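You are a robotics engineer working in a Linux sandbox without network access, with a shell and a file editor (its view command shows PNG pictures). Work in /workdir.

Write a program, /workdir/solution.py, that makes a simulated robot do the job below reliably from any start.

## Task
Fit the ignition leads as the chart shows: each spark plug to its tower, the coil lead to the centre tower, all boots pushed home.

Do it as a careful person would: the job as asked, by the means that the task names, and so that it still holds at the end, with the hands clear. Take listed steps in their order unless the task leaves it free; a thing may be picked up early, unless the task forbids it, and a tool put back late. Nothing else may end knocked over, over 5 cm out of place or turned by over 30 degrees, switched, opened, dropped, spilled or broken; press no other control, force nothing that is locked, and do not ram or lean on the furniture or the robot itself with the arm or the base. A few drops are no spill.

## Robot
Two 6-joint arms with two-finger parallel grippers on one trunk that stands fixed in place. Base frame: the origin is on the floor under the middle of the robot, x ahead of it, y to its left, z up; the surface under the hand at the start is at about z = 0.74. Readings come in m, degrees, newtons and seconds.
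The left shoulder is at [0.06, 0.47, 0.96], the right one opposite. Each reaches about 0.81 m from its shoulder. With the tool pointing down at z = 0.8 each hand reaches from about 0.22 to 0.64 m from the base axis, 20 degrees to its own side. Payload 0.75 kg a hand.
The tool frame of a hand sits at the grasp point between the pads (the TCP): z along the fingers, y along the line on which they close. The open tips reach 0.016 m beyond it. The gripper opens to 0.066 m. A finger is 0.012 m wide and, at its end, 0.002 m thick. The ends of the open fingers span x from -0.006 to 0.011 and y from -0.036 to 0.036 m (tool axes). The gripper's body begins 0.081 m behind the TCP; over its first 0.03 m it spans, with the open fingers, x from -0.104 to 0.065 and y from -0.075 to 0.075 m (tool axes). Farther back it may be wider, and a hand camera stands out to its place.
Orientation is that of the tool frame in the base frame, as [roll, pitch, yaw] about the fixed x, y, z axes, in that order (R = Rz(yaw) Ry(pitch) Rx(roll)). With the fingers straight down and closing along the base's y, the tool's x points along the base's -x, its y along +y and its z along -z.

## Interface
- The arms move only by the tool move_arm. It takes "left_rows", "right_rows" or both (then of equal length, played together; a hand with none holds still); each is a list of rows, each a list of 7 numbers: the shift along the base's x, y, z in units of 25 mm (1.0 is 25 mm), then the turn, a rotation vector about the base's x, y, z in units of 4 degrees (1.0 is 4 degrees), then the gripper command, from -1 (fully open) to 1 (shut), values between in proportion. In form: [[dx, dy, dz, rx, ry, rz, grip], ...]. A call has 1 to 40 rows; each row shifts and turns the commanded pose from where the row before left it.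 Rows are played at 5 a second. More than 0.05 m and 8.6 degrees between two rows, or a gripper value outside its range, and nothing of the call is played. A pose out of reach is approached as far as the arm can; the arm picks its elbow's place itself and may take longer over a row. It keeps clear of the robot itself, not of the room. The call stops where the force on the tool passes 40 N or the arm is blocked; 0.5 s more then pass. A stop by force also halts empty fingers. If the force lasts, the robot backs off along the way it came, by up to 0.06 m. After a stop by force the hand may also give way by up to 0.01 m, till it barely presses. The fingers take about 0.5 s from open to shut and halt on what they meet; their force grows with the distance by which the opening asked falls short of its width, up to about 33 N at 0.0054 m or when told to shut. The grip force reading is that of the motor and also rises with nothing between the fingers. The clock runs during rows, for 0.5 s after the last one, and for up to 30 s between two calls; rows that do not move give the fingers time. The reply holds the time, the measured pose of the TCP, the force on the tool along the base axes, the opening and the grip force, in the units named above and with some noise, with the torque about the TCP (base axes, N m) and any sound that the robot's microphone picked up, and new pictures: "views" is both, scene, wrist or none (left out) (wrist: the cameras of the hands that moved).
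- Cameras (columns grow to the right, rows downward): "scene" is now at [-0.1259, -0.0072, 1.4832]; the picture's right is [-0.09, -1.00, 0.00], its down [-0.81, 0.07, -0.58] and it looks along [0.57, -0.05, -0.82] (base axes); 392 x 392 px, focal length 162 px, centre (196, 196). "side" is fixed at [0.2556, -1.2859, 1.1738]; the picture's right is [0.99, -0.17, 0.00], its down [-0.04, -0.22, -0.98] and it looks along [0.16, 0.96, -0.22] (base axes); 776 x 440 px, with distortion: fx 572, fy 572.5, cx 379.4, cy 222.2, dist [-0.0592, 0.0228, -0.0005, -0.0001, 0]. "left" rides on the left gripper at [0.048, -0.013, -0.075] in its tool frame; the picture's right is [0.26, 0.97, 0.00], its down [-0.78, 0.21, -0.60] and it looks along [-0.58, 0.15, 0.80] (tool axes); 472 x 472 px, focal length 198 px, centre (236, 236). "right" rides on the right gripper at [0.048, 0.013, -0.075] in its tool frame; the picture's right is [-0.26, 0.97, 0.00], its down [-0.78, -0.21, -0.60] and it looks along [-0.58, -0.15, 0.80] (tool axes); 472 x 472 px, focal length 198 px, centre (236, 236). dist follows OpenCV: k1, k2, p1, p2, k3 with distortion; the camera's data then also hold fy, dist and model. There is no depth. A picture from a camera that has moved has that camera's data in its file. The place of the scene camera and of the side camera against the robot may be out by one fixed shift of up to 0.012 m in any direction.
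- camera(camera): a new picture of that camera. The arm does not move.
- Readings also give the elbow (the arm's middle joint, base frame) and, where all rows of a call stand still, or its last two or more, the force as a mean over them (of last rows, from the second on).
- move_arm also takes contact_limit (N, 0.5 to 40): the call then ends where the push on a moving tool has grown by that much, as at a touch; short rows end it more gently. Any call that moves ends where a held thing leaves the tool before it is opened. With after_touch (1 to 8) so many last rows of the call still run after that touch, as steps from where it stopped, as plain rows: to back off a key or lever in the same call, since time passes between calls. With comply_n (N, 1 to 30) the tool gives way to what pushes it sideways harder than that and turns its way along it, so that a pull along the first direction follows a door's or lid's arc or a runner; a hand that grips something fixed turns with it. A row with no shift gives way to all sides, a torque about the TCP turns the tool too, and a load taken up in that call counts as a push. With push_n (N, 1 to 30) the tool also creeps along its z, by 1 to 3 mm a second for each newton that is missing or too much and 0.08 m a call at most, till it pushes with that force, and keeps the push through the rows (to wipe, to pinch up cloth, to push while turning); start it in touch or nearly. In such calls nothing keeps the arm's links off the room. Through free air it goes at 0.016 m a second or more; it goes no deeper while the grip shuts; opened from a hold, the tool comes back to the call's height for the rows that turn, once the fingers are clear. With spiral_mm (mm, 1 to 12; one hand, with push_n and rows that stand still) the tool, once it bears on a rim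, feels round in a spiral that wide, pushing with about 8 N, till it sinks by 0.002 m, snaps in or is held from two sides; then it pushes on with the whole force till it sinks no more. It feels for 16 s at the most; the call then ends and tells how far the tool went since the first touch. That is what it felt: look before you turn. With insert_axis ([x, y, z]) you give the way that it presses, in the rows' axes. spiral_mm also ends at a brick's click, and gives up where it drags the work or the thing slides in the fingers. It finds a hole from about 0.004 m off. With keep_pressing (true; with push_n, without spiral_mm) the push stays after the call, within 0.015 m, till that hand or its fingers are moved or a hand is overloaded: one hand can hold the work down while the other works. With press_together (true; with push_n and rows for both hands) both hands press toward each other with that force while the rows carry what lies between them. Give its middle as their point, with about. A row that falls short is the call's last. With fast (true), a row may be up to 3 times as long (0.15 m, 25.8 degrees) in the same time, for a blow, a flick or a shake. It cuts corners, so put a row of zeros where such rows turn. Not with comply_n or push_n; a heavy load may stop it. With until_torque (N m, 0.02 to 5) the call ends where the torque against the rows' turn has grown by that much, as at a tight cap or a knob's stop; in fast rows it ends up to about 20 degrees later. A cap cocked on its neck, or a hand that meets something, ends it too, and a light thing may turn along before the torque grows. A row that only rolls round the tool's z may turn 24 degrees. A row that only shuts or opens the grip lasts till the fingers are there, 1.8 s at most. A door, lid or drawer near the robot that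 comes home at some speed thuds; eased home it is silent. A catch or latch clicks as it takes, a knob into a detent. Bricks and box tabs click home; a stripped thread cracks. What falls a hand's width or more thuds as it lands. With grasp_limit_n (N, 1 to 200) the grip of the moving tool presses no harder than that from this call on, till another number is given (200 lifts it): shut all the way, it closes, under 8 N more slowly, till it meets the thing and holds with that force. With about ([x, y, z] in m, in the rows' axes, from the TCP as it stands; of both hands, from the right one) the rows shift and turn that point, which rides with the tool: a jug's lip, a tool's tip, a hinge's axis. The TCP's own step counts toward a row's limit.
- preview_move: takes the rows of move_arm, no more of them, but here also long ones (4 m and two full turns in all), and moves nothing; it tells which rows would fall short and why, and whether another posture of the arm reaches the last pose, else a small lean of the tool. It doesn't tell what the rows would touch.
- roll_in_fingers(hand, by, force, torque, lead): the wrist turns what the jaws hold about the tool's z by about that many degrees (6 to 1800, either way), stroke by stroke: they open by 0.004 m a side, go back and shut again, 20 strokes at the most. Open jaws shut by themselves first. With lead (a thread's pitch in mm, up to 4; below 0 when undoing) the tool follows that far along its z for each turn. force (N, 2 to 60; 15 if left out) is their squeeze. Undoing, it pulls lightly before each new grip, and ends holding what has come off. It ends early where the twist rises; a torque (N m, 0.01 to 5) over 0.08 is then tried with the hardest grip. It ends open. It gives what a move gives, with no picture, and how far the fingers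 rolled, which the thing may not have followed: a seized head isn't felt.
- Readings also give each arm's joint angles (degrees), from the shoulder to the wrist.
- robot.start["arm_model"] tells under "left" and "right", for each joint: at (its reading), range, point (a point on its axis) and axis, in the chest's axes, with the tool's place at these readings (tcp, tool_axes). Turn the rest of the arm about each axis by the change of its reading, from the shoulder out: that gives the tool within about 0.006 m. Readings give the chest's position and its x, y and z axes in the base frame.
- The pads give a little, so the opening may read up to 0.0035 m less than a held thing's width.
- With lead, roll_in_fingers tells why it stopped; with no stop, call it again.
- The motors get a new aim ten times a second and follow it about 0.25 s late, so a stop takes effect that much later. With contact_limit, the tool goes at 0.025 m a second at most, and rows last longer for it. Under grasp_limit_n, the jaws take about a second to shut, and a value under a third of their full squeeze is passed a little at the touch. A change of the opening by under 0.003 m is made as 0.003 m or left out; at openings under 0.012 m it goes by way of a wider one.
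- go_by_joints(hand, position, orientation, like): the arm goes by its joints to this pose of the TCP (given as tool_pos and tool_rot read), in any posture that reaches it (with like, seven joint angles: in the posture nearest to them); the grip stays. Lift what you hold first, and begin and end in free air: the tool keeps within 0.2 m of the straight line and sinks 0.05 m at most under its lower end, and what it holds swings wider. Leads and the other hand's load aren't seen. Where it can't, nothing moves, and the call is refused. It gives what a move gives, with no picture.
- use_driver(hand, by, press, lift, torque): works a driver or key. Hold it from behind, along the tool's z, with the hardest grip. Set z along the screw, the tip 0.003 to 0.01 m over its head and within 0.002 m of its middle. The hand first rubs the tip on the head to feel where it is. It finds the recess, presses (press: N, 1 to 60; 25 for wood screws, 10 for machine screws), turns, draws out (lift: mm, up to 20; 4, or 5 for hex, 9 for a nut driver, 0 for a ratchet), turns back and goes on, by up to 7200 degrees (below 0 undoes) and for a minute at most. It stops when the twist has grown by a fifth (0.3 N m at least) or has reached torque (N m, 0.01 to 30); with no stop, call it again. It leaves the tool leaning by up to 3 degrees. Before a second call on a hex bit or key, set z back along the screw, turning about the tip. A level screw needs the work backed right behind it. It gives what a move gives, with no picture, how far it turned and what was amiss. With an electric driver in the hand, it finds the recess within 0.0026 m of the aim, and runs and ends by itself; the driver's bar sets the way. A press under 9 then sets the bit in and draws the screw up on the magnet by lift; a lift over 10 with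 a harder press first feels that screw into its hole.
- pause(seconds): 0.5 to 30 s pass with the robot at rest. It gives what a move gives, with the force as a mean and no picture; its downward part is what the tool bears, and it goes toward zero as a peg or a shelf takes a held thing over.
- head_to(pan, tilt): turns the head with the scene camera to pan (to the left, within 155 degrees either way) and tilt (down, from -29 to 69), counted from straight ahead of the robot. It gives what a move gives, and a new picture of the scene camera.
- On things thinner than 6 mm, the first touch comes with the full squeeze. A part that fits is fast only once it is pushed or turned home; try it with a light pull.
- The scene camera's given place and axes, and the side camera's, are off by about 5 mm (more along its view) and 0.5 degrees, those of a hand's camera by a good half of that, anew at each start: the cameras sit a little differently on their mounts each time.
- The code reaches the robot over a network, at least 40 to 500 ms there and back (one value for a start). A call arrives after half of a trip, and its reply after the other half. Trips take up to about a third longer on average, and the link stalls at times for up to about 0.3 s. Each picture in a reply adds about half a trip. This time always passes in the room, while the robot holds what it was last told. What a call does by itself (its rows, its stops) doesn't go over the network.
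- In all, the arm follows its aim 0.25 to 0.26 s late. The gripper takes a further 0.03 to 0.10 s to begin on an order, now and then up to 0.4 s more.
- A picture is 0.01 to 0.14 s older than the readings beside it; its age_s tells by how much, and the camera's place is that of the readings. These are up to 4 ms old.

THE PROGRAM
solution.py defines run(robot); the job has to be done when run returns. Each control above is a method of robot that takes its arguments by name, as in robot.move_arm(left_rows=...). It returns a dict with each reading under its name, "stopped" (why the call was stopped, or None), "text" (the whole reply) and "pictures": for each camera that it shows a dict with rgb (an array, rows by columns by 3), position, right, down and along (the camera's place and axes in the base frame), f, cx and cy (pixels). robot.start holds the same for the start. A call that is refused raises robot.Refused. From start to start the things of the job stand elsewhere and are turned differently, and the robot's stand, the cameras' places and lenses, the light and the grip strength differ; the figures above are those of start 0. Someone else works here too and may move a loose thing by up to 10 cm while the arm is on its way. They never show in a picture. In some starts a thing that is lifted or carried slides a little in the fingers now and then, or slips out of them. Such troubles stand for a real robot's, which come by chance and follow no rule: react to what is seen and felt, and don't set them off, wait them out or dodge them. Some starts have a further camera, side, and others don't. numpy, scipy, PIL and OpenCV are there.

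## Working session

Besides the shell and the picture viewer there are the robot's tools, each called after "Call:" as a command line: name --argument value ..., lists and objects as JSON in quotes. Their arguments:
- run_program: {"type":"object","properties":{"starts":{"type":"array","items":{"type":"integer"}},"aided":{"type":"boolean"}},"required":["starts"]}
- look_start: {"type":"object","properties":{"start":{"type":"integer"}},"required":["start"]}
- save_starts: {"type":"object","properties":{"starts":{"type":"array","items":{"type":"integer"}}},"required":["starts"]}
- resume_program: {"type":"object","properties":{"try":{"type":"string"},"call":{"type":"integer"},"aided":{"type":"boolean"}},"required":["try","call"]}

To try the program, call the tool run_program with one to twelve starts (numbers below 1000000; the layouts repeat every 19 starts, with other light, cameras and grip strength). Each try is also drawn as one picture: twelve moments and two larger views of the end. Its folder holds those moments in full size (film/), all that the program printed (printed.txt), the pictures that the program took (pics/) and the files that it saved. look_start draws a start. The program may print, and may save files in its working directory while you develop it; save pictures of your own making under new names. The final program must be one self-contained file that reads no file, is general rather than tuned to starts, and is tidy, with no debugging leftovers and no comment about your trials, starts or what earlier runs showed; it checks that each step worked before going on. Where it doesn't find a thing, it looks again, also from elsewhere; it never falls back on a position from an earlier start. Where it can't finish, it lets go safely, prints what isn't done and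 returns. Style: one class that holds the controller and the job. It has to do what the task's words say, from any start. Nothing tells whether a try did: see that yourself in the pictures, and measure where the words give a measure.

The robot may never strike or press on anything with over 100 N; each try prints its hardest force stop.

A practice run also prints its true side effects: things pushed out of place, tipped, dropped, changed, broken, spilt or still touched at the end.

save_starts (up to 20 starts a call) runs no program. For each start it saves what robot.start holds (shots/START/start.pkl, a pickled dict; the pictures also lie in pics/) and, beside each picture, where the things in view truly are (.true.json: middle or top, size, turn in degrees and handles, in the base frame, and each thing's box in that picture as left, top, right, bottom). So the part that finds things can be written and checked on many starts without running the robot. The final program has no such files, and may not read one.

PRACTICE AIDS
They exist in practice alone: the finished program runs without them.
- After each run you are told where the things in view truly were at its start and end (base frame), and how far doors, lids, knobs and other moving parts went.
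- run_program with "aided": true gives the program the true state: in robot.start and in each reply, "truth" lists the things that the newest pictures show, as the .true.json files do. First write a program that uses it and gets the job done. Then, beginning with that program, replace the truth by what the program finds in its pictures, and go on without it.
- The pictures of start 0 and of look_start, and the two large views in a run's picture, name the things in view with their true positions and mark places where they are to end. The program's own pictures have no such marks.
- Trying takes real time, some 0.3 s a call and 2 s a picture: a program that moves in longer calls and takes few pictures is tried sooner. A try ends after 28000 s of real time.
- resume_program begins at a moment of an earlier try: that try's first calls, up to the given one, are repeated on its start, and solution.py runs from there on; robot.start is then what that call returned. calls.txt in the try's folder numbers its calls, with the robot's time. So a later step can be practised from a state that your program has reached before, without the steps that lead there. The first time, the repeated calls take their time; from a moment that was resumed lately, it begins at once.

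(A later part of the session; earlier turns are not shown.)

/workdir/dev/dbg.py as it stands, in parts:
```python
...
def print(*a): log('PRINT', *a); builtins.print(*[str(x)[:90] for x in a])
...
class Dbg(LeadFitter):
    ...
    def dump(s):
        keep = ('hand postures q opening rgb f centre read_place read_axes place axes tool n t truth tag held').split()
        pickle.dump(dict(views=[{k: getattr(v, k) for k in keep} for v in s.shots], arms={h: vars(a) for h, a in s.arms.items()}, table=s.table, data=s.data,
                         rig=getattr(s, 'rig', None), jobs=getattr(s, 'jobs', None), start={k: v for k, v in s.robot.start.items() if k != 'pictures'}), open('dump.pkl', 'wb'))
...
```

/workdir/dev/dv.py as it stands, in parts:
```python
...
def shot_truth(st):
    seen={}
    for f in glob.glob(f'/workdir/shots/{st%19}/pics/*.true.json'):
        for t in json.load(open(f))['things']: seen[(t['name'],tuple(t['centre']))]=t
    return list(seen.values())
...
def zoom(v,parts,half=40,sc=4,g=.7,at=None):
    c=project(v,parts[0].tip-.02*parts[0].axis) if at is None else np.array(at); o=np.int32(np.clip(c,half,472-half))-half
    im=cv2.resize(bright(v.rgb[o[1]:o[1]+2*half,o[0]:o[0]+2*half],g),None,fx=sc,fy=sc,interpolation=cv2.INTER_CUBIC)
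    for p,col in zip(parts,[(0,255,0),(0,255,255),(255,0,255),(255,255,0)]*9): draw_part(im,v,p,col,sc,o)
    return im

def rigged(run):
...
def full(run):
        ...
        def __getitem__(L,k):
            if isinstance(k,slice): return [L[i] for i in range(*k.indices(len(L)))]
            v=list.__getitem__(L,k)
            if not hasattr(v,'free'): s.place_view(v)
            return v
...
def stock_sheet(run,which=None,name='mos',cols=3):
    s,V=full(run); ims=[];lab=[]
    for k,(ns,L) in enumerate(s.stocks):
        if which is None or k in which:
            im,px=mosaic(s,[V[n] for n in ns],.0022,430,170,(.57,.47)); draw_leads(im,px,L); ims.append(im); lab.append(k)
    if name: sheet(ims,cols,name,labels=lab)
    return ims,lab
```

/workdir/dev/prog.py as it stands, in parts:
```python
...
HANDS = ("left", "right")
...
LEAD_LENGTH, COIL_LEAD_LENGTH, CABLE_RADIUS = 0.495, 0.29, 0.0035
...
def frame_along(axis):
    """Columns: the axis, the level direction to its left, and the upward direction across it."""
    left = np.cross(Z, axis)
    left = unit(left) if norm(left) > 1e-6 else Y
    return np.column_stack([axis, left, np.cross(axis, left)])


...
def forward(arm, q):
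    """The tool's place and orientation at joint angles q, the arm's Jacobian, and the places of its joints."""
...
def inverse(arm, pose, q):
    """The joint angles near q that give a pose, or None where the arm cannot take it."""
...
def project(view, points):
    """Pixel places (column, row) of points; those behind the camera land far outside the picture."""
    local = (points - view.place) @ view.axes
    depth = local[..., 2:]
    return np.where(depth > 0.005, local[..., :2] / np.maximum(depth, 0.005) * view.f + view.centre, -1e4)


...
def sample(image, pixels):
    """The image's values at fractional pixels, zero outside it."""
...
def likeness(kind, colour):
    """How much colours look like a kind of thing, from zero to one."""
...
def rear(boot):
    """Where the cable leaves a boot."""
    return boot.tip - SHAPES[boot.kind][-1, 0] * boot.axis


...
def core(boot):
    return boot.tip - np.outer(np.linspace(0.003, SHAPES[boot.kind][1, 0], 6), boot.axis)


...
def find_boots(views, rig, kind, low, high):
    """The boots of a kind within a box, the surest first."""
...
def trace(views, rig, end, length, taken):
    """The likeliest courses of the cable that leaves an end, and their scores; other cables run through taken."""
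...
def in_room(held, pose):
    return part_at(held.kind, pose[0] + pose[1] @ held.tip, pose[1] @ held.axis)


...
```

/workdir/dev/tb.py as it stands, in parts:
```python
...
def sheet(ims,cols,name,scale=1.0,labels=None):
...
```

View /workdir/start0/pics/000_side.png

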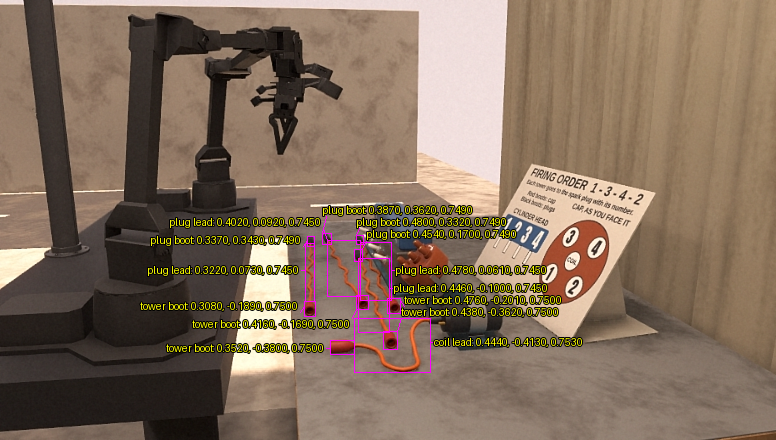

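```bash
cd /workdir && cat dev/tb.py && ls runs | tail -20 && ls runs/009_start14 && ls runs/009_start14/film && grep -v '^ *[0-9.]*       ' runs/009_start14/log.txt | cut -c1-170 | head -70
```

```text
import pickle, json, numpy as np, cv2
from scipy.spatial.transform import Rotation as Rot
def start(i): return pickle.load(open(f'/workdir/shots/{i}/start.pkl','rb'))
def camR(p): 
    R=np.array([p['right'],p['down'],p['along']],float).T
    u,s,vt=np.linalg.svd(R); return u@vt
def ray(p,uv):
    if 'dist' in p:
        K=np.array([[p['f'],0,p['cx']],[0,p['fy'],p['cy']],[0,0,1]])
        x,y=cv2.undistortPoints(np.array([[uv]],float),K,np.array(p['dist'],float))[0,0]
    else: x,y=(uv[0]-p['cx'])/p['f'],(uv[1]-p['cy'])/p['f']
    d=camR(p)@np.array([x,y,1]); return d/np.linalg.norm(d)
def tri(obs):
    A=np.zeros((3,3));b=np.zeros(3)
    for p,uv in obs:
        d=ray(p,uv);M=np.eye(3)-np.outer(d,d);A+=M;b+=M@np.array(p['position'])
    return np.linalg.solve(A,b)
def sheet(ims,cols,name,scale=1.0,labels=None):
    h=max(i.shape[0] for i in ims);w=max(i.shape[1] for i in ims)
    out=[]
    for k,i in enumerate(ims):
        o=np.zeros((h,w,3),np.uint8)
        if i.ndim==2: i=np.dstack([i]*3)
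        o[:i.shape[0],:i.shape[1]]=i
        if scale!=1: o=cv2.resize(o,None,fx=scale,fy=scale,interpolation=cv2.INTER_CUBIC if scale>1 else cv2.INTER_AREA)
        if labels is not None: cv2.putText(o,str(labels[k]),(4,16),0,0.55,(0,255,0),2)
        out.append(o)
    while len(out)%cols: out.append(np.zeros_like(out[0]))
    cv2.imwrite('/workdir/v/'+name+'.png',np.vstack([np.hstack(out[r:r+cols]) for r in range(0,len(out),cols)])[...,::-1])
002_start0
003_start10
003_start4
004_start4
005_start4
006_start4
007_start11
007_start13
007_start14
007_start16
007_start2
007_start3
007_start5
007_start7
008_start3
009_start0
009_start14
009_start4
009_start7
calls.txt
dump.pkl
film
film.png
log.txt
pics
printed.txt
solution.py
00_0s.png
01_29s.png
02_54s.png
03_82s.png
04_102s.png
05_142s.png
06_177s.png
07_224s.png
08_272s.png
09_343s.png
10_405s.png
11_484s.png
  58.8 STOCK 0 cpu 6s views 24 - 31
  58.8 DRAG r[452 -187 752]h-89e10s0.93 -> [332 -284 750]
  58.8 PICK right r[452 -187 752]h-89e10s0.93 cost 1.3 slant 79 head -68 roll 5 front 0.437
  78.0    held right [4.4 0.0 12.6] slant 78 0.0125
 102.2 STOCK 1 cpu 7s views 34 - 41
 102.2 DRAG r[410 -273 749]h-88e-2s0.91 -> [392 -269 750]
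 102.2 PICK right r[410 -273 749]h-88e-2s0.91 cost 0.3 slant 95 head -88 roll 0 front 0.410
 122.5    held right [3.1 0.0 9.3] slant 95 0.0125
 144.9 STOCK 2 cpu 7s views 44 - 51
 144.9 DRAG b[411 247 748]h81e-1s0.89 -> [384 271 749]
 144.9 PICK left b[411 247 748]h81e-1s0.89 cost 1.2 slant 120 head 81 roll 0 front 0.416
 165.0    held left [3.4 -0.0 8.1] slant 120 0.0168
 188.2 STOCK 3 cpu 6s views 54 - 61
 188.2 DRAG b[397 271 748]h87e1s0.66 -> [384 271 749]
 188.2 PICK left b[397 271 748]h87e1s0.66 cost 0.3 slant 95 head 87 roll 0 front 0.397
 208.3    held left [0.9 0.0 11.0] slant 96 0.0168
 230.5 STOCK 4 cpu 7s views 64 - 71
 230.5 DRAG r[358 -276 751]h-89e-8s0.82 -> [387 -269 750]
 230.5 PICK right c[357 -220 751]h-91e3s0.00 cost 3.4 slant 75 head -91 roll 0 front 0.358
 251.5    held right [3.6 0.0 8.7] slant 75 0.0055
 274.6 STOCK 5 cpu 7s views 74 - 81
 274.6 FIT the lead of plug 1
 274.6 PICK right r[390 -268 770]h-82e20s0.83 cost 0.9 slant 55 head -77 roll 15 front 0.365
 274.6 PICK left b[391 271 749]h86e-5s0.92 cost 3.9 slant 75 head 85 roll 8 front 0.399
 295.5    held right [3.0 0.0 7.0] slant 55 0.0133
 295.5    held left [4.0 0.0 8.4] slant 75 0.0174
PRINT the two boots are not of one lead
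 308.0    [reply] None ['heard: thud']
 328.2 STOCK 6 cpu 7s views 86 - 93
 328.2 DRAG b[336 235 750]h101e-0s0.93 -> [329 271 749]
 328.2 PICK left b[336 235 750]h101e-0s0.93 cost 0.5 slant 75 head 101 roll 0 front 0.340
 349.2    held left [3.6 0.0 8.4] slant 75 0.0177
 371.7 STOCK 7 cpu 6s views 96 - 103
 371.7 DRAG b[397 301 749]h83e-2s0.95 -> [384 286 749]
 371.7 PICK left b[397 301 749]h83e-2s0.95 cost 0.0 slant 75 head 83 roll 0 front 0.394
 392.4    held left [3.7 -0.0 8.3] slant 75 0.0168
 414.9 STOCK 8 cpu 6s views 106 - 113
 414.9 FIT the lead of plug 1
 414.9 PICK right r[351 -253 750]h-89e-5s0.94 cost 2.1 slant 55 head -90 roll 16 front 0.333
 414.9 PICK left b[385 289 749]h89e-2s0.92 cost 2.7 slant 75 head 88 roll 8 front 0.394
 435.6    held right [4.3 -0.0 14.0] slant 55 0.013
 435.6    held left [3.5 0.0 8.5] slant 75 0.0174
 450.2 PUSH red -15
 462.4    [reply] None ['heard: snap']
 466.6 PUSH black 0
 479.2    [reply] None ['heard: snap']
 480.3    [reply] stopped in row 1 (left hand): the force on the tool passed its limit at 40 N (the readings are from after the stop); the commanded pose is now the measu
 481.1    [reply] None ['stops so far: 1, the hardest at 40 N']
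PRINT a move was stopped: stopped in row 1 (left hand): the force on the tool passed its limit at 40 N (the readings are from after the stop); the commanded pose is now t
 482.3    [reply] None ['stops so far: 1, the hardest at 40 N']
 483.9    [reply] None ['stops so far: 1, the hardest at 40 N']
PRINT the right hand cannot reach [ 0.51 -0.17  1.03]
PRINT the right hand cannot reach [ 0.51 -0.17  1.03]
PRINT the right hand cannot reach [ 0.51 -0.17  1.03]
PRINT the right hand cannot reach [ 0.51 -0.17  1.03]
PRINT the right hand cannot reach [ 0.51 -0.17  1.03]
```

View /workdir/runs/009_start14/film.png

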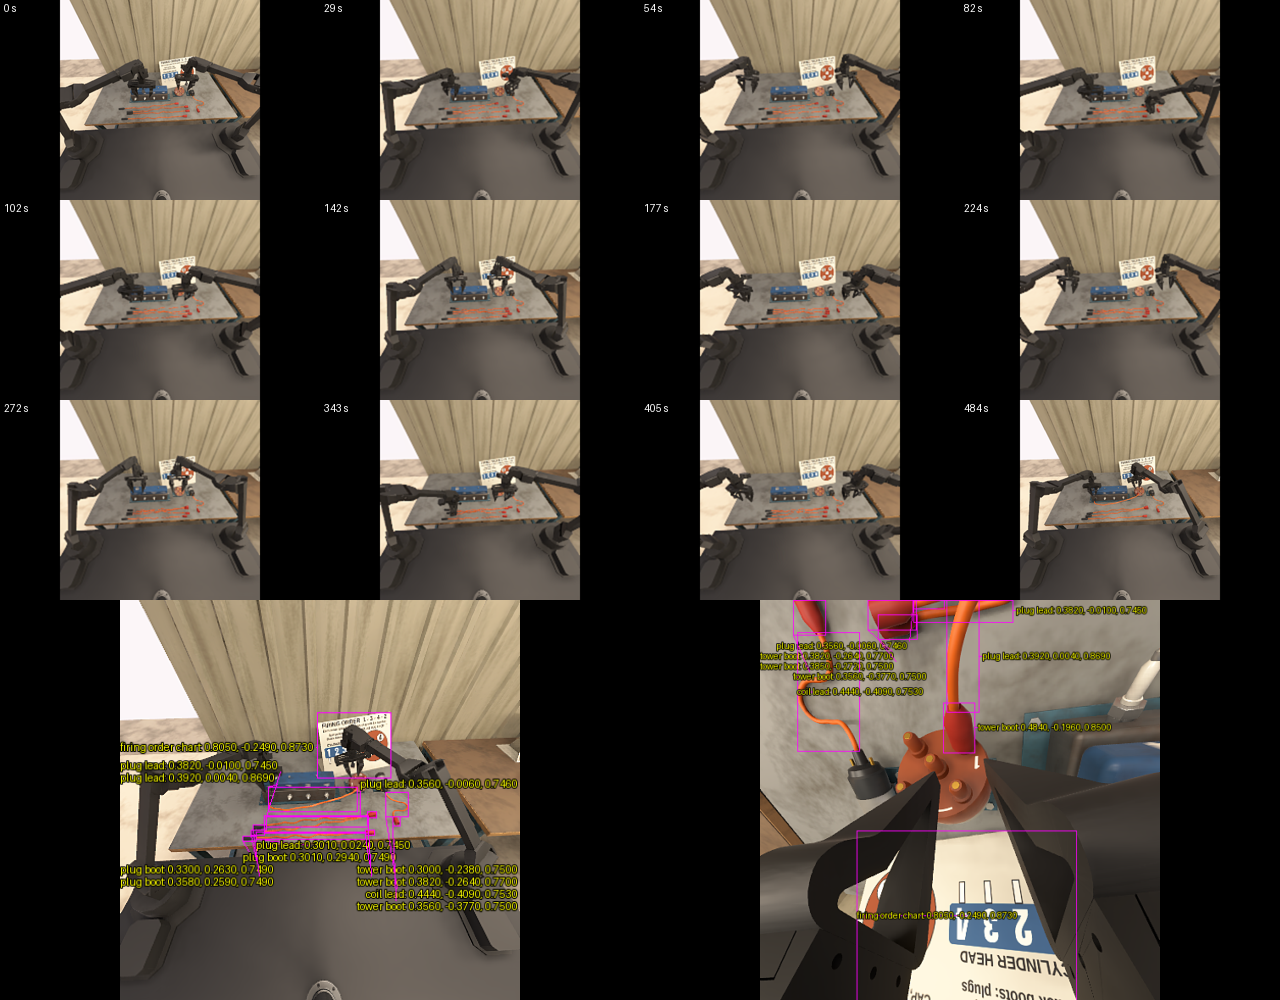

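```bash
cd /workdir && cat > dev/t.py <<'E'
from dv import *
for st in range(19):
    T=shot_truth(st)
    def f(t): 
        c=t['centre']; return f"({c[0]*1000:.0f},{c[1]*1000:.0f}"+(f",z{c[2]*1000:.0f}" if abs(c[2]-.7495)>.003 else '')+')'
    b=sorted({f(t) for t in T if t['name']=='plug boot'}); r=sorted({f(t) for t in T if t['name']=='tower boot'})
    print(st,'B',*b,'| R',*r)
E
cd dev && python3 t.py | cut -c1-220
```

```text
0 B (337,343) (387,362) (454,170) (480,332) | R (308,-189) (352,-380) (416,-169) (438,-362) (476,-201)
1 B (333,334) (357,244) (397,344) (457,244) | R (308,-197) (314,-348) (321,-286) (378,-187) (479,-288)
2 B (305,313) (354,257) (364,391) (416,229) | R (244,-91,z732) (317,-219) (354,-275) (359,-386) (505,-295)
3 B (308,330) (357,251) (432,218) (445,343) | R (313,-202) (333,-281) (333,-341) (439,-188) (537,-304)
4 B (354,257) (357,395) (435,362) (450,273) | R (354,-275) (354,-363) (390,-167) (400,-255) (456,-127)
5 B (326,355) (358,253) (420,234) (448,322) | R (310,-177) (320,-364) (339,-179) (351,-279) (473,-295)
6 B (304,359) (360,240) (374,379) (457,221) | R (317,-173) (321,-379) (364,-292) (424,-151) (466,-311)
7 B (331,360) (352,248) (379,335) (412,212) | R (316,-172) (341,-284) (355,-376) (384,-197) (416,-320)
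8 B (314,313) (381,339) (419,236) (485,339) | R (317,-219) (344,-349) (392,-193) (429,-296) (447,-192)
9 B (308,393) (343,260) (353,368) (458,215) | R (322,-139) (361,-272) (374,-164) (375,-357) (479,-317)
10 B (340,358) (354,257) (387,252) (437,344) | R (203,-50,z705) (311,-173) (354,-275) (374,-327) (408,-264)
11 B (283,320) (324,425) (371,420) (389,236,z755) | R (305,-107) (315,-289) (366,-375) (454,-181) (468,-103)
12 B (309,326) (348,243) (418,304) (492,347) | R (306,-206) (316,-288) (320,-348) (389,-227) (440,-183)
13 B (316,390) (337,256) (368,307) (402,348,z753) | R (311,-326) (321,-142) (354,-275) (420,-218) (471,-137)
14 B (301,294) (354,257) (360,254,z768) (413,343) | R (300,-238) (354,-275) (356,-377) (404,-274) (447,-188)
15 B (313,322) (354,257) (388,351) (449,233) | R (313,-327) (318,-210) (354,-275) (372,-174) (469,-299)
16 B (336,364) (360,247) (420,173) (484,393) | R (222,-16,z728) (304,-167) (327,-361) (358,-285) (483,-356)
17 B (333,244) (353,328) (404,418) (458,271) | R (308,-381) (321,-288) (379,-202) (439,-261) (472,-110)
18 B (322,322) (358,236) (403,369) (442,251) | R (322,-210) (322,-384) (362,-296) (446,-162) (495,-279)
```

```bash
cd /workdir && cat > dev/t.py <<'E'
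from dv import *
for run in ('009_start14','009_start4'):
    s,V=full(run); job=s.jobs[0]
    print(run)
    for t,h,tag,q,cmd,F,M,op,bias in s.data['moves']:
        if tag=='push_home':
            arm=s.arms[h]; kind='red' if h=='right' else 'black'; so=job.sockets[kind]
            p,R,J,_=forward(arm,q+arm.errors[:6]); fr=frame_along(-so.axis)
            qc=inverse(arm,cmd,q); Jr=forward(arm,q)[2]
            if qc is None: continue
            tau=-Jr.T@np.r_[F,M]
            print(f'{t:.0f}',h[0],((p-so.tip)@fr*1000).round(1),'F',(np.array(F)@fr).round(0),'M',np.round(M,2),'dq',np.degrees(qc-q).round(1),'tau',tau.round(1),op)
E
cd dev && python3 t.py | tr -s ' ' | cut -c1-170 | head -64
```

```text
009_start14
452 r [-45.8 3.3 12.9] F [-5. -5. -6.] M [ 0.12 -0.13 -0.06] dq [-0.1 1.3 -1.9 -0.4 0.8 0.2] tau [ 0. -1.2 -2.5 -0.2 -1.5 -0.1] 0.0168
453 r [-39.3 3.8 12.8] F [-4. -5. -5.] M [-0.02 0.02 -0.07] dq [-0.2 1.3 -2. -0.3 0.7 0.1] tau [-0. -1.1 -2.2 -0.2 -1.6 -0.1] 0.0197
454 r [-33.8 2.7 13.3] F [-5. -5. -6.] M [-0.04 -0.09 -0.06] dq [-0.1 1.4 -2.1 -0.2 0.6 0.1] tau [ 0. -1.2 -2.5 -0.1 -1.7 -0.1] 0.0197
454 r [-29.2 4.4 13.6] F [-4. -4. -5.] M [ 0.06 -0.09 -0.07] dq [-0.1 1.2 -1.8 -0.5 0.6 -0. ] tau [-0.1 -1. -2.1 -0.2 -1.4 -0.1] 0.0197
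455 r [-25.1 5.2 14.1] F [-6. -4. -5.] M [ 0.04 -0.08 -0.07] dq [-0.1 1.2 -1.7 -0.5 0.6 -0.1] tau [-0.5 -0.4 -1.9 -0.3 -1.6 -0.1] 0.0197
456 r [-23.5 5.2 14.2] F [-9. -6. -6.] M [ 0.04 -0.06 -0.1 ] dq [-0.2 1.5 -2. -0.5 0.5 -0.2] tau [-0.6 -0.1 -2.4 -0.4 -2.4 -0.1] 0.0197
457 r [-20.4 5.5 14.2] F [-13. -7. -7.] M [ 0.01 -0.04 -0.09] dq [-0.3 1.5 -1.8 -0.6 0.2 -0.3] tau [-0.9 0.8 -2.7 -0.5 -3.2 -0.1] 0.0197
458 r [-18.9 5.8 14.5] F [-18. -8. -6.] M [-0.23 0.28 -0.14] dq [-0.4 2. -2.4 -0.6 -0.2 -0.1] tau [-1.1 2.1 -2.8 -0.6 -4.4 -0.1] 0.0197
458 r [-18.2 6.8 15.3] F [-22. -9. -5.] M [-0.17 0.31 -0.09] dq [-0.6 2.6 -2.9 -0.7 -0.1 0.1] tau [-1.7 3.7 -2.4 -0.7 -4.9 -0. ] 0.0197
459 r [-15.8 7.5 17.7] F [-28. -13. -6.] M [-0.11 0.16 0. ] dq [-0.6 2.7 -2.5 -0.7 -0.4 0.4] tau [-1.7 4.7 -3.1 -0.7 -6.2 0. ] 0.0197
460 r [-14. 7.5 18.7] F [-30. -14. -6.] M [-0.12 0.24 -0.01] dq [-0.7 2.9 -2.6 -0.7 -0.7 0.5] tau [-1.2 5.6 -3. -0.5 -6.8 0. ] 0.0197
461 r [-10.1 7.2 20.2] F [-28. -12. -4.] M [-0.11 0.16 -0.11] dq [-0.6 3.1 -2.7 -0.7 -0.5 0. ] tau [-1.4 6.1 -2. -0.5 -6. -0.1] 0.0194
462 r [-6.2 7.3 20.9] F [-28. -11. -4.] M [-0.01 0.27 -0.01] dq [-0.6 3.2 -2.9 -0.7 -0.3 0.1] tau [-1.7 6. -1.9 -0.7 -5.9 0.1] 0.0191
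462 r [-1.3 6.9 24.4] F [-29. -11. -3.] M [ 0.08 -0.45 -0.09] dq [-0.4 3.4 -2.8 -0.6 0.1 -0.3] tau [-1.4 7.4 -0.8 -0.2 -5.3 -0.2] 0.0145
463 r [-2. 6.2 23.6] F [ 5. 9. 12.] M [-0.07 0.17 -0.05] dq [ 0.2 0.2 -1. -0.4 1. 0.2] tau [-0.2 4. 4.6 0.2 2.4 -0. ] 0.0145
469 l [-44.8 -0.3 7.1] F [-6. 3. -2.] M [-0.1 -0.09 0.13] dq [-0.2 1.4 -1.4 -0.6 0.4 -0.1] tau [-0.7 -0.4 -2. -0.3 -1.2 -0.1] 0.0171
470 l [-38.3 0.8 8.9] F [-5. 3. -4.] M [-0.03 -0.12 0.06] dq [ 0. 1.5 -1.7 -0.7 0.4 -0.1] tau [-0.8 -1.4 -2.6 -0.2 -1.2 -0.1] 0.0171
470 l [-32.8 0. 8.5] F [-5. 3. -3.] M [-0.1 -0.08 0.13] dq [-0. 1.4 -1.6 -0.9 0.4 -0.4] tau [-0.2 -1. -2.2 -0.1 -1.1 -0.1] 0.0171
471 l [-28.7 -1.3 9.8] F [-5. 2. -2.] M [-0.02 -0.14 0.08] dq [-0.1 1.3 -1.4 -0.6 0.3 -0.3] tau [-0.6 -0.6 -2. -0.2 -1.1 -0.1] 0.0171
472 l [-24.6 -0.3 9.5] F [-6. 4. -2.] M [-0.02 -0.12 0.05] dq [-0. 1.3 -1.4 -0.6 0.2 -0.1] tau [-0.1 -0.6 -2.4 0. -1.4 -0. ] 0.0171
473 l [-21.5 -0.8 10.1] F [-8. 4. -2.] M [ 0.03 -0.16 0.11] dq [-0.1 1.4 -1.5 -0.6 0.1 0.1] tau [-0.7 -0.5 -2.6 -0.1 -1.6 -0.1] 0.0171
474 l [-19.9 -1.1 10.8] F [-12. 5. 1.] M [ 0.03 -0.13 0.15] dq [-0.3 1.9 -1.9 -0.9 0.2 -0.1] tau [-0.9 1.2 -2.6 -0.3 -2.4 -0.2] 0.0171
474 l [-14.6 -0.6 10.8] F [-11. 6. 0.] M [-0.02 -0.04 0.11] dq [-0.1 1.6 -1.6 -1. 0.1 -0.2] tau [-0.5 0.8 -2.7 -0.2 -2.4 -0.1] 0.0171
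475 l [-10.2 -0.5 10.5] F [-13. 6. 0.] M [0.04 0. 0.18] dq [-0.1 1.6 -1.6 -0.8 -0.4 -0.4] tau [-0.6 0.9 -3. -0.3 -2.7 -0.2] 0.0171
476 l [-8.3 -0.8 10.8] F [-18. 8. 0.] M [ 0.06 -0.02 0.22] dq [-0.3 1.8 -1.8 -0.8 -0.6 -0.5] tau [-1. 1.2 -4.4 -0.4 -3.9 -0.2] 0.0171
477 l [-6.8 -1. 10.8] F [-24. 9. 3.] M [0.15 0.03 0.19] dq [-0.4 2. -2.1 -0.9 -0.8 -0.5] tau [-1.6 3. -4.4 -0.6 -4.8 -0.2] 0.0171
478 l [-5.6 -1.2 10.9] F [-29. 13. 5.] M [0.19 0.05 0.19] dq [-0.6 2.3 -2.3 -0.9 -1.2 -0.6] tau [-1.4 3.8 -5.6 -0.4 -6.1 -0.2] 0.0171
478 l [-4.4 -1.4 11. ] F [-35. 15. 5.] M [0.19 0.07 0.18] dq [-0.7 2.4 -2.4 -1.1 -1.7 -0.6] tau [-2.1 4.6 -6.5 -0.7 -7.2 -0.2] 0.0171
479 l [-0.3 -1.1 10.8] F [-34. 15. 5.] M [0.19 0.16 0.16] dq [-0.6 2.4 -2.4 -1.1 -1.8 -0.6] tau [-1.7 4.2 -6.4 -0.6 -7.1 -0.2] 0.0171
009_start4
515 r [-42.1 1.6 7.5] F [-6. -5. -7.] M [ 0.09 -0.08 -0.06] dq [-0. 0.6 -1. -0.6 0.7 -0.4] tau [-0.2 -1.1 -2.6 -0.2 -1.7 -0.1] 0.0173
516 r [-35.1 2.7 7.7] F [-5. -5. -6.] M [-0.07 0.08 -0.06] dq [ 0. 0.6 -1. -0.6 0.2 -0.4] tau [ 0.3 -1.1 -2.5 0. -1.9 -0.1] 0.0199
517 r [-32.2 2.6 7.6] F [-6. -5. -7.] M [ 0. 0.01 -0.11] dq [-0.1 1. -1.5 -0.5 0.8 -0.3] tau [ 0.1 -1.2 -2.7 -0.1 -1.9 -0.1] 0.0202
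518 r [-26.3 2.6 7.6] F [-7. -5. -7.] M [ 0.02 -0.15 -0.06] dq [-0.1 0.8 -1.3 -0.5 0.6 -0. ] tau [-0.6 -0.9 -2.6 -0.3 -2. -0.1] 0.0202
518 r [-21.6 3.9 8.8] F [-6. -2. -4.] M [-0.09 0.03 -0.03] dq [-0.1 0.9 -1.2 -0.5 0.5 -0.2] tau [-0.6 0.1 -1.4 -0.2 -1.5 -0. ] 0.0202
519 r [-19.9 3.9 8.8] F [-10. -4. -5.] M [ 0.03 -0.1 -0.08] dq [-0.3 1.2 -1.5 -0.4 0.9 -0.6] tau [-1. 1.1 -1.6 -0.4 -2.2 -0.1] 0.0202
520 r [-17.4 4.1 8.8] F [-14. -6. -6.] M [-0.03 -0.14 -0.09] dq [-0.3 1.4 -1.6 -0.2 0.7 -0.7] tau [-0.8 1.4 -2.3 -0.3 -3.2 -0.1] 0.0202
521 r [-15.7 3.9 9. ] F [-17. -9. -6.] M [-0.12 -0.05 -0.11] dq [-0.4 1.5 -1.5 -0.3 0.2 -0.8] tau [-0.2 2.2 -2.6 -0.1 -4.1 -0.1] 0.0199
522 r [-13.1 5. 10. ] F [-19. -7. -5.] M [-0.29 0.22 -0.16] dq [-0.5 1.5 -1.3 -0.3 -0.6 -0.6] tau [-0.8 3.2 -2.2 -0.3 -4.5 -0.2] 0.0202
522 r [-9.7 5.4 11.9] F [-25. -11. -7.] M [-0.15 0.04 -0.04] dq [-0.4 1.5 -0.8 -0.6 -0.8 -0.3] tau [-0.4 4. -2.8 -0.1 -5.6 -0.1] 0.0202
523 r [-7.9 5.4 12.5] F [-26. -11. -6.] M [-0.17 0.15 0.02] dq [-0.5 1.6 -0.8 -0.7 -1.3 0.1] tau [-1. 4.6 -2.6 -0.3 -5.9 0. ] 0.0199
524 r [-8.4 4.8 11.9] F [ 0. 7. 10.] M [-0.14 0.18 -0.01] dq [-0.2 -1.2 0.5 -0.6 -0.3 0.6] tau [-1.2 4.1 3.6 -0.3 1.2 0. ] 0.0199
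530 l [-45.4 0.8 7. ] F [-5. 3. -3.] M [-0.13 -0.11 0.12] dq [ 0.1 2.1 -2.7 -0.8 1.4 0.1] tau [-0.7 -1. -2.5 -0.5 -1.1 -0.1] 0.0168
531 l [-38.8 -0.7 9.7] F [-5. 4. -1.] M [-0.03 -0.1 0.03] dq [-0. 1.9 -2.2 -0.5 0.8 0.1] tau [-0.2 -0.1 -1.9 -0.1 -1.2 -0. ] 0.0168
532 l [-32.9 0. 9.1] F [-4. 4. -1.] M [0.12 0.09 0.06] dq [ 0.1 1.7 -1.8 -0.6 -0.1 0.3] tau [ 0.2 -0.5 -2. 0. -1.3 -0.1] 0.0168
532 l [-28.9 -0.8 8.6] F [-4. 3. -0.] M [0.09 0.12 0.13] dq [-0. 1.7 -1.9 -0.7 0.3 0.3] tau [ 0.2 -0.2 -1.6 -0.1 -1.1 -0.1] 0.0168
533 l [-25. -0.9 8.6] F [-5. 4. -3.] M [-0.1 -0.17 0.07] dq [-0. 1.7 -1.9 -0.5 0.7 0.2] tau [-0.2 -1. -2.5 -0.2 -1.2 -0.1] 0.0168
534 l [-22.2 -0.9 7.9] F [-5. 4. -3.] M [-0.05 -0.16 0.01] dq [-0.1 1.8 -2.1 -0.5 0.8 -0. ] tau [-0.1 -1. -2.5 -0.1 -1.2 -0. ] 0.0168
535 l [-18.7 -0.4 7.7] F [-5. 4. -2.] M [-0.06 -0.14 0.01] dq [-0.1 1.9 -2.4 -0.6 0.9 0.1] tau [ 0.1 -0.6 -2.2 0. -1.2 -0. ] 0.0168
536 l [-14.8 -0.2 7.3] F [-5. 4. -2.] M [-0.07 -0.07 0.06] dq [-0. 1.9 -2.4 -0.7 0.8 0.2] tau [ 0.1 -0.8 -2.2 -0.1 -1.1 -0.1] 0.0168
536 l [-13.2 -0.3 6.7] F [-10. 6. -1.] M [-0.02 -0.15 0.07] dq [-0.2 2.1 -2.6 -0.7 0.6 0.1] tau [-0.1 0.1 -3.2 -0.1 -2.1 -0.1] 0.0168
537 l [-12. -0.4 7.2] F [-17. 9. 1.] M [ 0.03 -0.11 0.15] dq [-0.3 2.4 -2.8 -1.2 0.2 -0.2] tau [-0.8 1.2 -4.3 -0.4 -3.4 -0.1] 0.0168
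538 l [-10.9 -0.9 6.9] F [-24. 11. 1.] M [ 0.04 -0.07 0.18] dq [-0.6 2.6 -3.1 -1.1 -0.1 -0.5] tau [-1.6 1.9 -5.7 -0.8 -4.6 -0.2] 0.017
539 l [-9.2 -1.4 6.5] F [-34. 15. 4.] M [0.12 0.12 0.23] dq [-0.7 2.7 -3. -1.3 -1.2 -0.7] tau [-2. 3.3 -7.5 -1. -6.6 -0.2] 0.0173
540 l [-3.4 -1.1 5.8] F [-32. 14. 4.] M [0.12 0.2 0.25] dq [-0.5 2.4 -2.9 -1.3 -1. -0.5] tau [-1.7 3.2 -7. -1. -6.3 -0.2] 0.0168
540 l [ 0.5 -0.8 5.2] F [-30. 14. 3.] M [0.08 0.14 0.16] dq [-0.5 2.4 -2.9 -1.3 -1. -0.4] tau [-1.7 2.7 -6.9 -0.8 -6. -0.2] 0.017
541 l [ 4.1 -0.8 4.9] F [-28. 14. 2.] M [0.04 0.09 0.19] dq [-0.5 2.5 -3.2 -1.3 -0.8 -0.2] tau [-1.1 2. -6.9 -0.7 -5.7 -0.2] 0.0168
542 l [ 9.4 -0.5 4.2] F [-26. 11. 1.] M [0.13 0.14 0.13] dq [-0.5 2.4 -3.2 -1.3 -0.6 0. ] tau [-1.6 1.6 -6.2 -0.7 -5.2 -0.1] 0.017
543 l [13.5 -0.6 3.8] F [-27. 13. -1.] M [ 0.05 -0.01 0.06] dq [-0.5 2.4 -3.3 -1.3 -0.4 0.2] tau [-1.5 0.4 -7.5 -0.7 -5.6 -0.1] 0.0168
544 l [18.1 -0.4 3.4] F [-26. 12. -0.] M [-0.04 -0.04 0.05] dq [-0.4 2.3 -3.3 -1.3 -0.3 0.5] tau [-1.6 1.1 -6.6 -0.7 -5.1 -0.1] 0.0168
544 l [18.1 -0.3 3.5] F [ 4. -5. 0.] M [0.07 0.28 0.11] dq [-0. -0.7 -1.5 -1.2 0.1 0.7] tau [-0.9 -0.1 1.5 -0.5 1. -0.1] 0.0166
```

```bash
cd /workdir && cat > dev/t.py <<'E'
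from dv import *
ims=[];lab=[]
for run in ('009_start14','009_start4'):
    s,V=full(run)
    idx=[k for k in range(len(V)) if list.__getitem__(V,k).tag in('wait',)]
    for k in idx:
        v=V[k]; p=in_room(v.held,v.tool)
        ims.append(zoom(v,[p],half=110,sc=2,g=.6)); lab.append(f'{run} {v.tag}')
    idx=[k for k in range(len(V)) if list.__getitem__(V,k).tag in('picked',)][-2:]
    for k in idx[:1]:
        v=V[k]; p=in_room(v.held,v.tool)
        ims.append(zoom(v,[p],half=110,sc=2,g=.6)); lab.append(f'{run} {v.tag}')
sheet(ims,3,'a',labels=lab)
print(s.arms['right'].limits*57.3)
E
cd dev && python3 t.py | cut -c1-170
```

```text
[[-172.0127  172.0127]
 [-101.0074   67.0049]
 [   5.0004  175.0129]
 [-172.0127  172.0127]
 [-102.0075  123.0091]
 [-172.0127  172.0127]]
```

View /workdir/v/a.png

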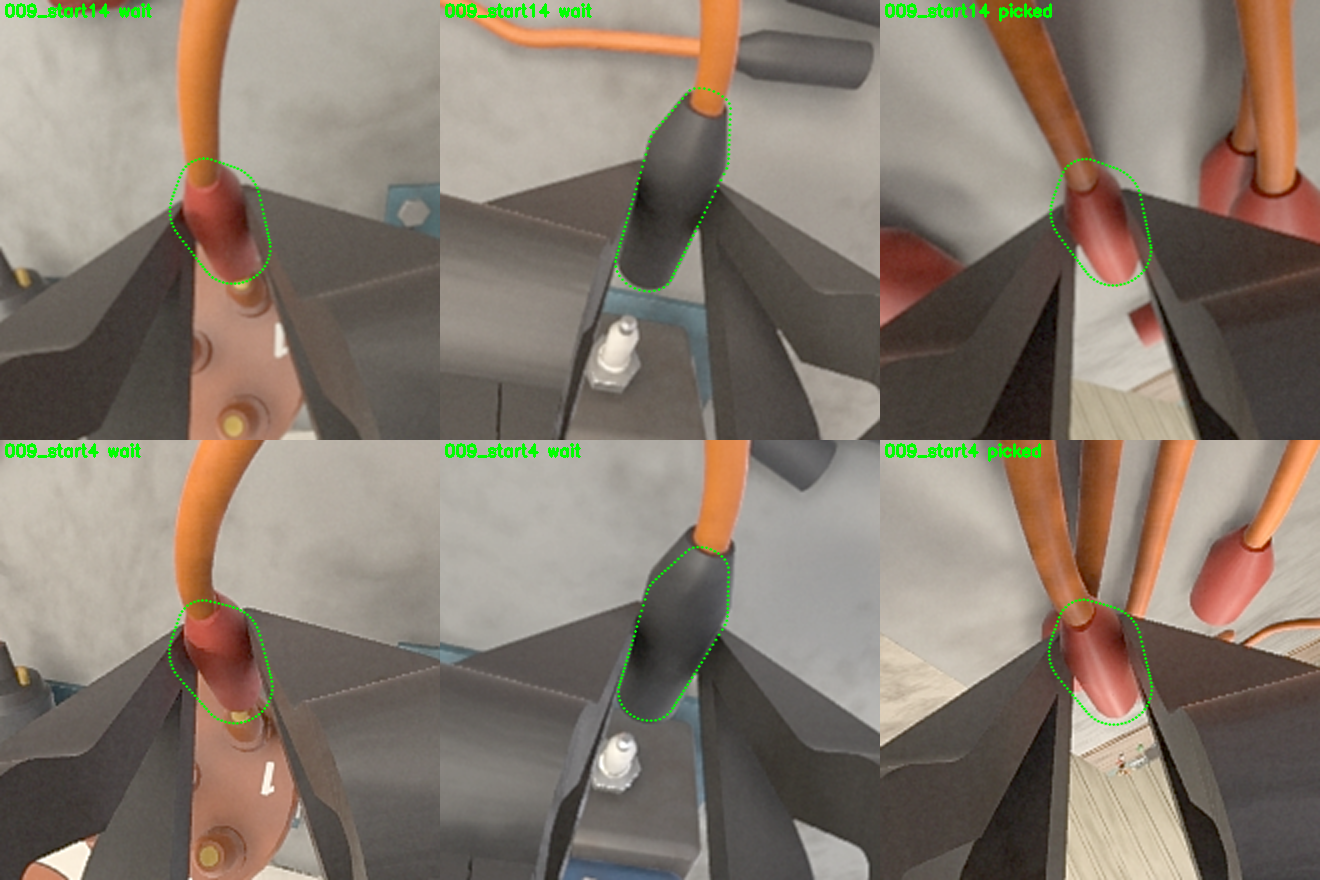

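```bash
cd /workdir && cat > dev/t.py <<'E'
from dv import *
T=shot_truth(0); print([t for t in T if t['name']=='tower boot'][0])
for st in range(19):
    T=shot_truth(st); c=[t for t in T if t['name']=='coil lead'][0]
    r=[t for t in T if t['name']=='tower boot' and t['centre'][1]<-.32 and t['centre'][0]<.38]
    print(st,[(t['centre'][:2],t.get('turn') or t.get('turn_deg')) for t in r[:1]],end='; ')
ims,lab=stock_sheet('009_start7',None,None) if glob.glob('/workdir/runs/009_start7/dump.pkl') else ([],[])
print(len(ims))
E
cd dev && python3 t.py 2>&1 | cut -c1-1200; ls -la ../runs/009_start7; grep -v '^ *[0-9.]*       ' ../runs/009_start7/log.txt | cut -c1-150 | head -12; grep -B12 -A3 'no good hold' ../runs/009_start*/log.txt | cut -c18-170 | head -40
```

```text
{'name': 'tower boot', 'centre': [0.308, -0.189, 0.75], 'size': [0.022, 0.022, 0.04], 'yaw': 177.0, 'tilt': 90, 'foot_top_z': [0.736, 0.764], 'box': [51, 67, 84, 90]}
0 [([0.352, -0.38], None)]; 1 [([0.314, -0.348], None)]; 2 [([0.359, -0.386], None)]; 3 [([0.333, -0.341], None)]; 4 [([0.354, -0.363], None)]; 5 [([0.32, -0.364], None)]; 6 [([0.321, -0.379], None)]; 7 [([0.355, -0.376], None)]; 8 [([0.344, -0.349], None)]; 9 [([0.375, -0.357], None)]; 10 [([0.374, -0.327], None)]; 11 [([0.366, -0.375], None)]; 12 [([0.32, -0.348], None)]; 13 [([0.311, -0.326], None)]; 14 [([0.356, -0.377], None)]; 15 [([0.313, -0.327], None)]; 16 [([0.327, -0.361], None)]; 17 [([0.308, -0.381], None)]; 18 [([0.322, -0.384], None)]; 0
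total 1164
drwxr-xr-x  4 agent agent    4096 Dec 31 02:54 .
drwxr-xr-x 21 agent agent    4096 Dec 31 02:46 ..
-rw-r--r--  1 agent agent    4523 Jan  1  1970 calls.txt
drwxr-xr-x  2 agent agent    4096 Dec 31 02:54 film
-rw-r--r--  1 agent agent 1064565 Jan  1  1970 film.png
-rw-r--r--  1 agent agent    9166 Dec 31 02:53 log.txt
drwxr-xr-x  2 agent agent   12288 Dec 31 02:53 pics
-rw-r--r--  1 agent agent     432 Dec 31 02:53 printed.txt
-rw-r--r--  1 agent agent   76068 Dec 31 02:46 solution.py
  62.9 STOCK 0 cpu 7s views 24 - 31
  62.9 DRAG r[354 -378 746]h176e0s0.82 -> [375 -277 747]
  62.9 PICK right r[354 -378 746]h176e0s0.82 cost 0.6 slant 95 head 176 roll 0 front 0.355
  87.1    held right [4.1 0.0 9.3] slant 95 0.0124
PRINT the right hand cannot reach [ 0.38 -0.38  0.78]
 111.3 STOCK 1 cpu 7s views 34 - 41
 111.3 DRAG r[352 -378 746]h176e2s0.84 -> [385 -278 747]
 111.3 PICK right r[352 -378 746]h176e2s0.84 cost 0.3 slant 95 head 176 roll 0 front 0.356
 135.8    held right [3.5 -0.0 10.2] slant 95 0.0124
PRINT the right hand cannot reach [ 0.39 -0.38  0.78]
 159.5 STOCK 2 cpu 8s views 44 - 51
 159.5 DRAG r[352 -379 746]h176e2s0.80 -> [380 -278 747]
4/log.txt- 221.8 STOCK 4 cpu 6s views 64 - 71
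4/log.txt-           6 b[337 266 752]h97e-6s0.95 r[317 -265 751]h-107e-2s0.96
4/log.txt-           9 b[424 370 750]h87e-1s0.93 r[382 -170 762]h-88e9s0.74
4/log.txt-           7 b[404 275 752]h81e-10s0.91 r[381 -266 757]h-74e-22s0.86
4/log.txt-           8 b[377 228 750]h56e1s0.87 r[361 -298 752]h-88e-6s0.95
4/log.txt-          16 c[538 -360 781]h1e-0F r[358 -360 751]h-180e-1s0.96
4/log.txt- 221.8 DRAG b[404 275 752]h81e-10s0.91 -> [365 283 750]
4/log.txt- 221.8 PICK left c[395 213 766]h83e-7s0.00 cost 2.4 slant 75 head 83 roll 0 front 0.394
4/log.txt- 237.8       pick l at [391 216 802] err [-4.2 5.3 -2.7] [ 1.4  0.6 -0.2] F [-4.  3.  0.] op 0.0199
4/log.txt- 238.9       pick l at [395 214 788] err [0.4 0.7 -1.5] [ 0.2  0.  -0.1] F [-1.  1.  2.] op 0.0199
4/log.txt- 239.9       pick l at [397 214 776] err [1.8 -1.1 1.5] [-0.2  0.   0. ] F [ 2. -1.  3.] op 0.0199
4/log.txt- 241.1    held left [3.3 0.0 9.1] slant 75 0.0
4/log.txt:PRINT the left hand has no good hold of its cable part
4/log.txt- 244.6       release l at [399 205 833] err [3.1 -1.8 -0.5] [-0.4  0.1  0. ] F [-0.  1. -4.] op 0.0139
4/log.txt- 260.9 STOCK 5 cpu 6s views 74 - 81
4/log.txt-           6 b[337 266 752]h97e-7s0.94 r[380 -267 753]h-83e-10s0.60
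```

```bash
cd /workdir && cat > dev/t.py <<'E'
from dv import *
for st in range(19):
    T=shot_truth(st)
    r=[t for t in T if t['name']=='tower boot' and t['centre'][1]<-.32 and t['centre'][0]<.38]
    print(st,[(t['yaw'],t['tilt']) for t in r[:1]],end='; ')
print()
for run in ('007_start7','007_start3','007_start16'):
    s,V=rigged(run); print(len(V))
    W=V[:24]
    low, high = s.rig.head + [-0.3, -0.62, -0.12], s.rig.head + [0.16, 0.5, 0.22]
    R=find_boots(W,s.rig,'red',low,high)[:5]
    tried,scores=trace(W,s.rig,s.rig.coil,COIL_LEAD_LENGTH,[])
    print(scores[:3], tried[0,::7].round(3).tolist())
E
cd dev && python3 t.py 2>&1 | cut -c1-600; sed -n 1,7p ../runs/009_start7/log.txt | cut -c1-150; ls ../runs/009_start7/pics | head -4
```

```text
0 [(88.0, 90)]; 1 [(88.0, 90)]; 2 [(88.0, 90)]; 3 [(94.0, 90)]; 4 [(89.0, 90)]; 5 [(96.0, 90)]; 6 [(96.0, 90)]; 7 [(85.0, 90)]; 8 [(89.0, 90)]; 9 [(90.0, 90)]; 10 [(88.0, 90)]; 11 [(91.0, 90)]; 12 [(95.0, 90)]; 13 [(92.0, 90)]; 14 [(95.0, 90)]; 15 [(85.0, 90)]; 16 [(97.0, 90)]; 17 [(86.0, 90)]; 18 [(94.0, 90)]; 
24
[-26.4496 -26.586  -26.8072] [[0.518, -0.368, 0.777], [0.479, -0.371, 0.779], [0.473, -0.401, 0.758], [0.473, -0.437, 0.742], [0.449, -0.466, 0.745], [0.42, -0.443, 0.739], [0.419, -0.403, 0.743], [0.39, -0.378, 0.748]]
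24
[-6.9895 -6.9992 -7.0195] [[0.508, -0.37, 0.778], [0.468, -0.375, 0.778], [0.451, -0.402, 0.755], [0.435, -0.434, 0.74], [0.399, -0.441, 0.739], [0.383, -0.408, 0.742], [0.386, -0.368, 0.748], [0.358, -0.342, 0.748]]
24
[-6.4258 -6.461  -6.551 ] [[0.51, -0.365, 0.779], [0.474, -0.375, 0.77], [0.453, -0.404, 0.751], [0.438, -0.441, 0.743], [0.401, -0.446, 0.743], [0.386, -0.41, 0.741], [0.382, -0.37, 0.741], [0.35, -0.353, 0.759]]
  62.9 STOCK 0 cpu 7s views 24 - 31
          44 b[360 251 747]h88e-1s0.94
          31 b[339 364 748]h88e-0s0.93 r[321 -179 747]h-92e1s0.68
          24 b[387 338 747]h90e-1s0.90 r[389 -205 749]h-93e12s0.85
          29 b[419 215 748]h92e4s0.72 r[421 -328 746]h-91e3s0.77
          52 c[535 -368 776]h-0e0F
          53 r[354 -378 746]h176e0s0.82
000_left.json
000_left.png
000_right.json
000_right.png
```

```bash
cd /workdir && cat > dev/t.py <<'E'
from dv import *
s,V=rigged('007_start7')
ims=[]
for v in (V[9],V[11]):
    ims+= [v.rgb,(likeness('cable',v.colour)*255).astype(np.uint8),(likeness('red',v.colour)*255).astype(np.uint8)]
sheet(ims,3,'a',.9)
for run in ('007_start7','007_start3','007_start16','007_start2','007_start5','007_start11','007_start13','007_start14'):
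    s,V=rigged(run); W=V[:16]
    low, high = s.rig.head + [-0.3, -0.62, -0.12], s.rig.head + [0.16, 0.5, 0.22]
    R=find_boots(W,s.rig,'red',low,high)[:5]
    for hand in HANDS:
        U=[v for v in W if v.hand==hand]
        def stat(P):
            c=np.concatenate([sample(v.colour,p)[sample(v.free,p)>.99] for v in U for p in [project(v,P)]])
            r,g,b=c.T; st=(r-b)/(r+b+.1); hue=(g-b)/np.maximum(r-b,.05)
            return np.quantile(st,[.2,.5,.8]).round(2),np.quantile(hue,[.2,.5,.8]).round(2)
        if hand=='right': print(run[4:],hand[0],s.arms[hand].white,'cable',*stat(np.vstack([rear(r)-np.outer([.008,.014,.02],r.axis) for r in R])),'red',*stat(np.vstack([core(r) for r in R])))
E
cd dev && python3 t.py 2>&1 | cut -c1-200
```

```text
start7 r [193. 168. 150.] cable [0.24 0.33 0.41] [0.39 0.43 0.46] red [0.33 0.38 0.45] [0.05 0.06 0.07]
start3 r [125. 111. 104.] cable [0.48 0.53 0.58] [0.33 0.34 0.36] red [0.4  0.43 0.48] [0.05 0.06 0.07]
start16 r [112.  96.  85.] cable [0.51 0.54 0.6 ] [0.33 0.35 0.36] red [0.42 0.45 0.48] [0.06 0.07 0.08]
start2 r [171. 155. 142.] cable [0.33 0.39 0.45] [0.37 0.39 0.41] red [0.35 0.39 0.46] [0.05 0.06 0.07]
start5 r [119. 110. 108.] cable [0.52 0.57 0.61] [0.33 0.34 0.35] red [0.41 0.44 0.47] [0.04 0.05 0.06]
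start11 r [166. 143. 126.] cable [0.34 0.41 0.46] [0.34 0.36 0.38] red [0.39 0.42 0.49] [0.05 0.06 0.07]
start13 r [140. 115.  99.] cable [0.46 0.51 0.58] [0.33 0.35 0.37] red [0.39 0.42 0.46] [0.05 0.06 0.06]
start14 r [140. 120. 106.] cable [0.36 0.43 0.51] [0.37 0.38 0.4 ] red [0.36 0.4  0.45] [0.05 0.06 0.07]
```

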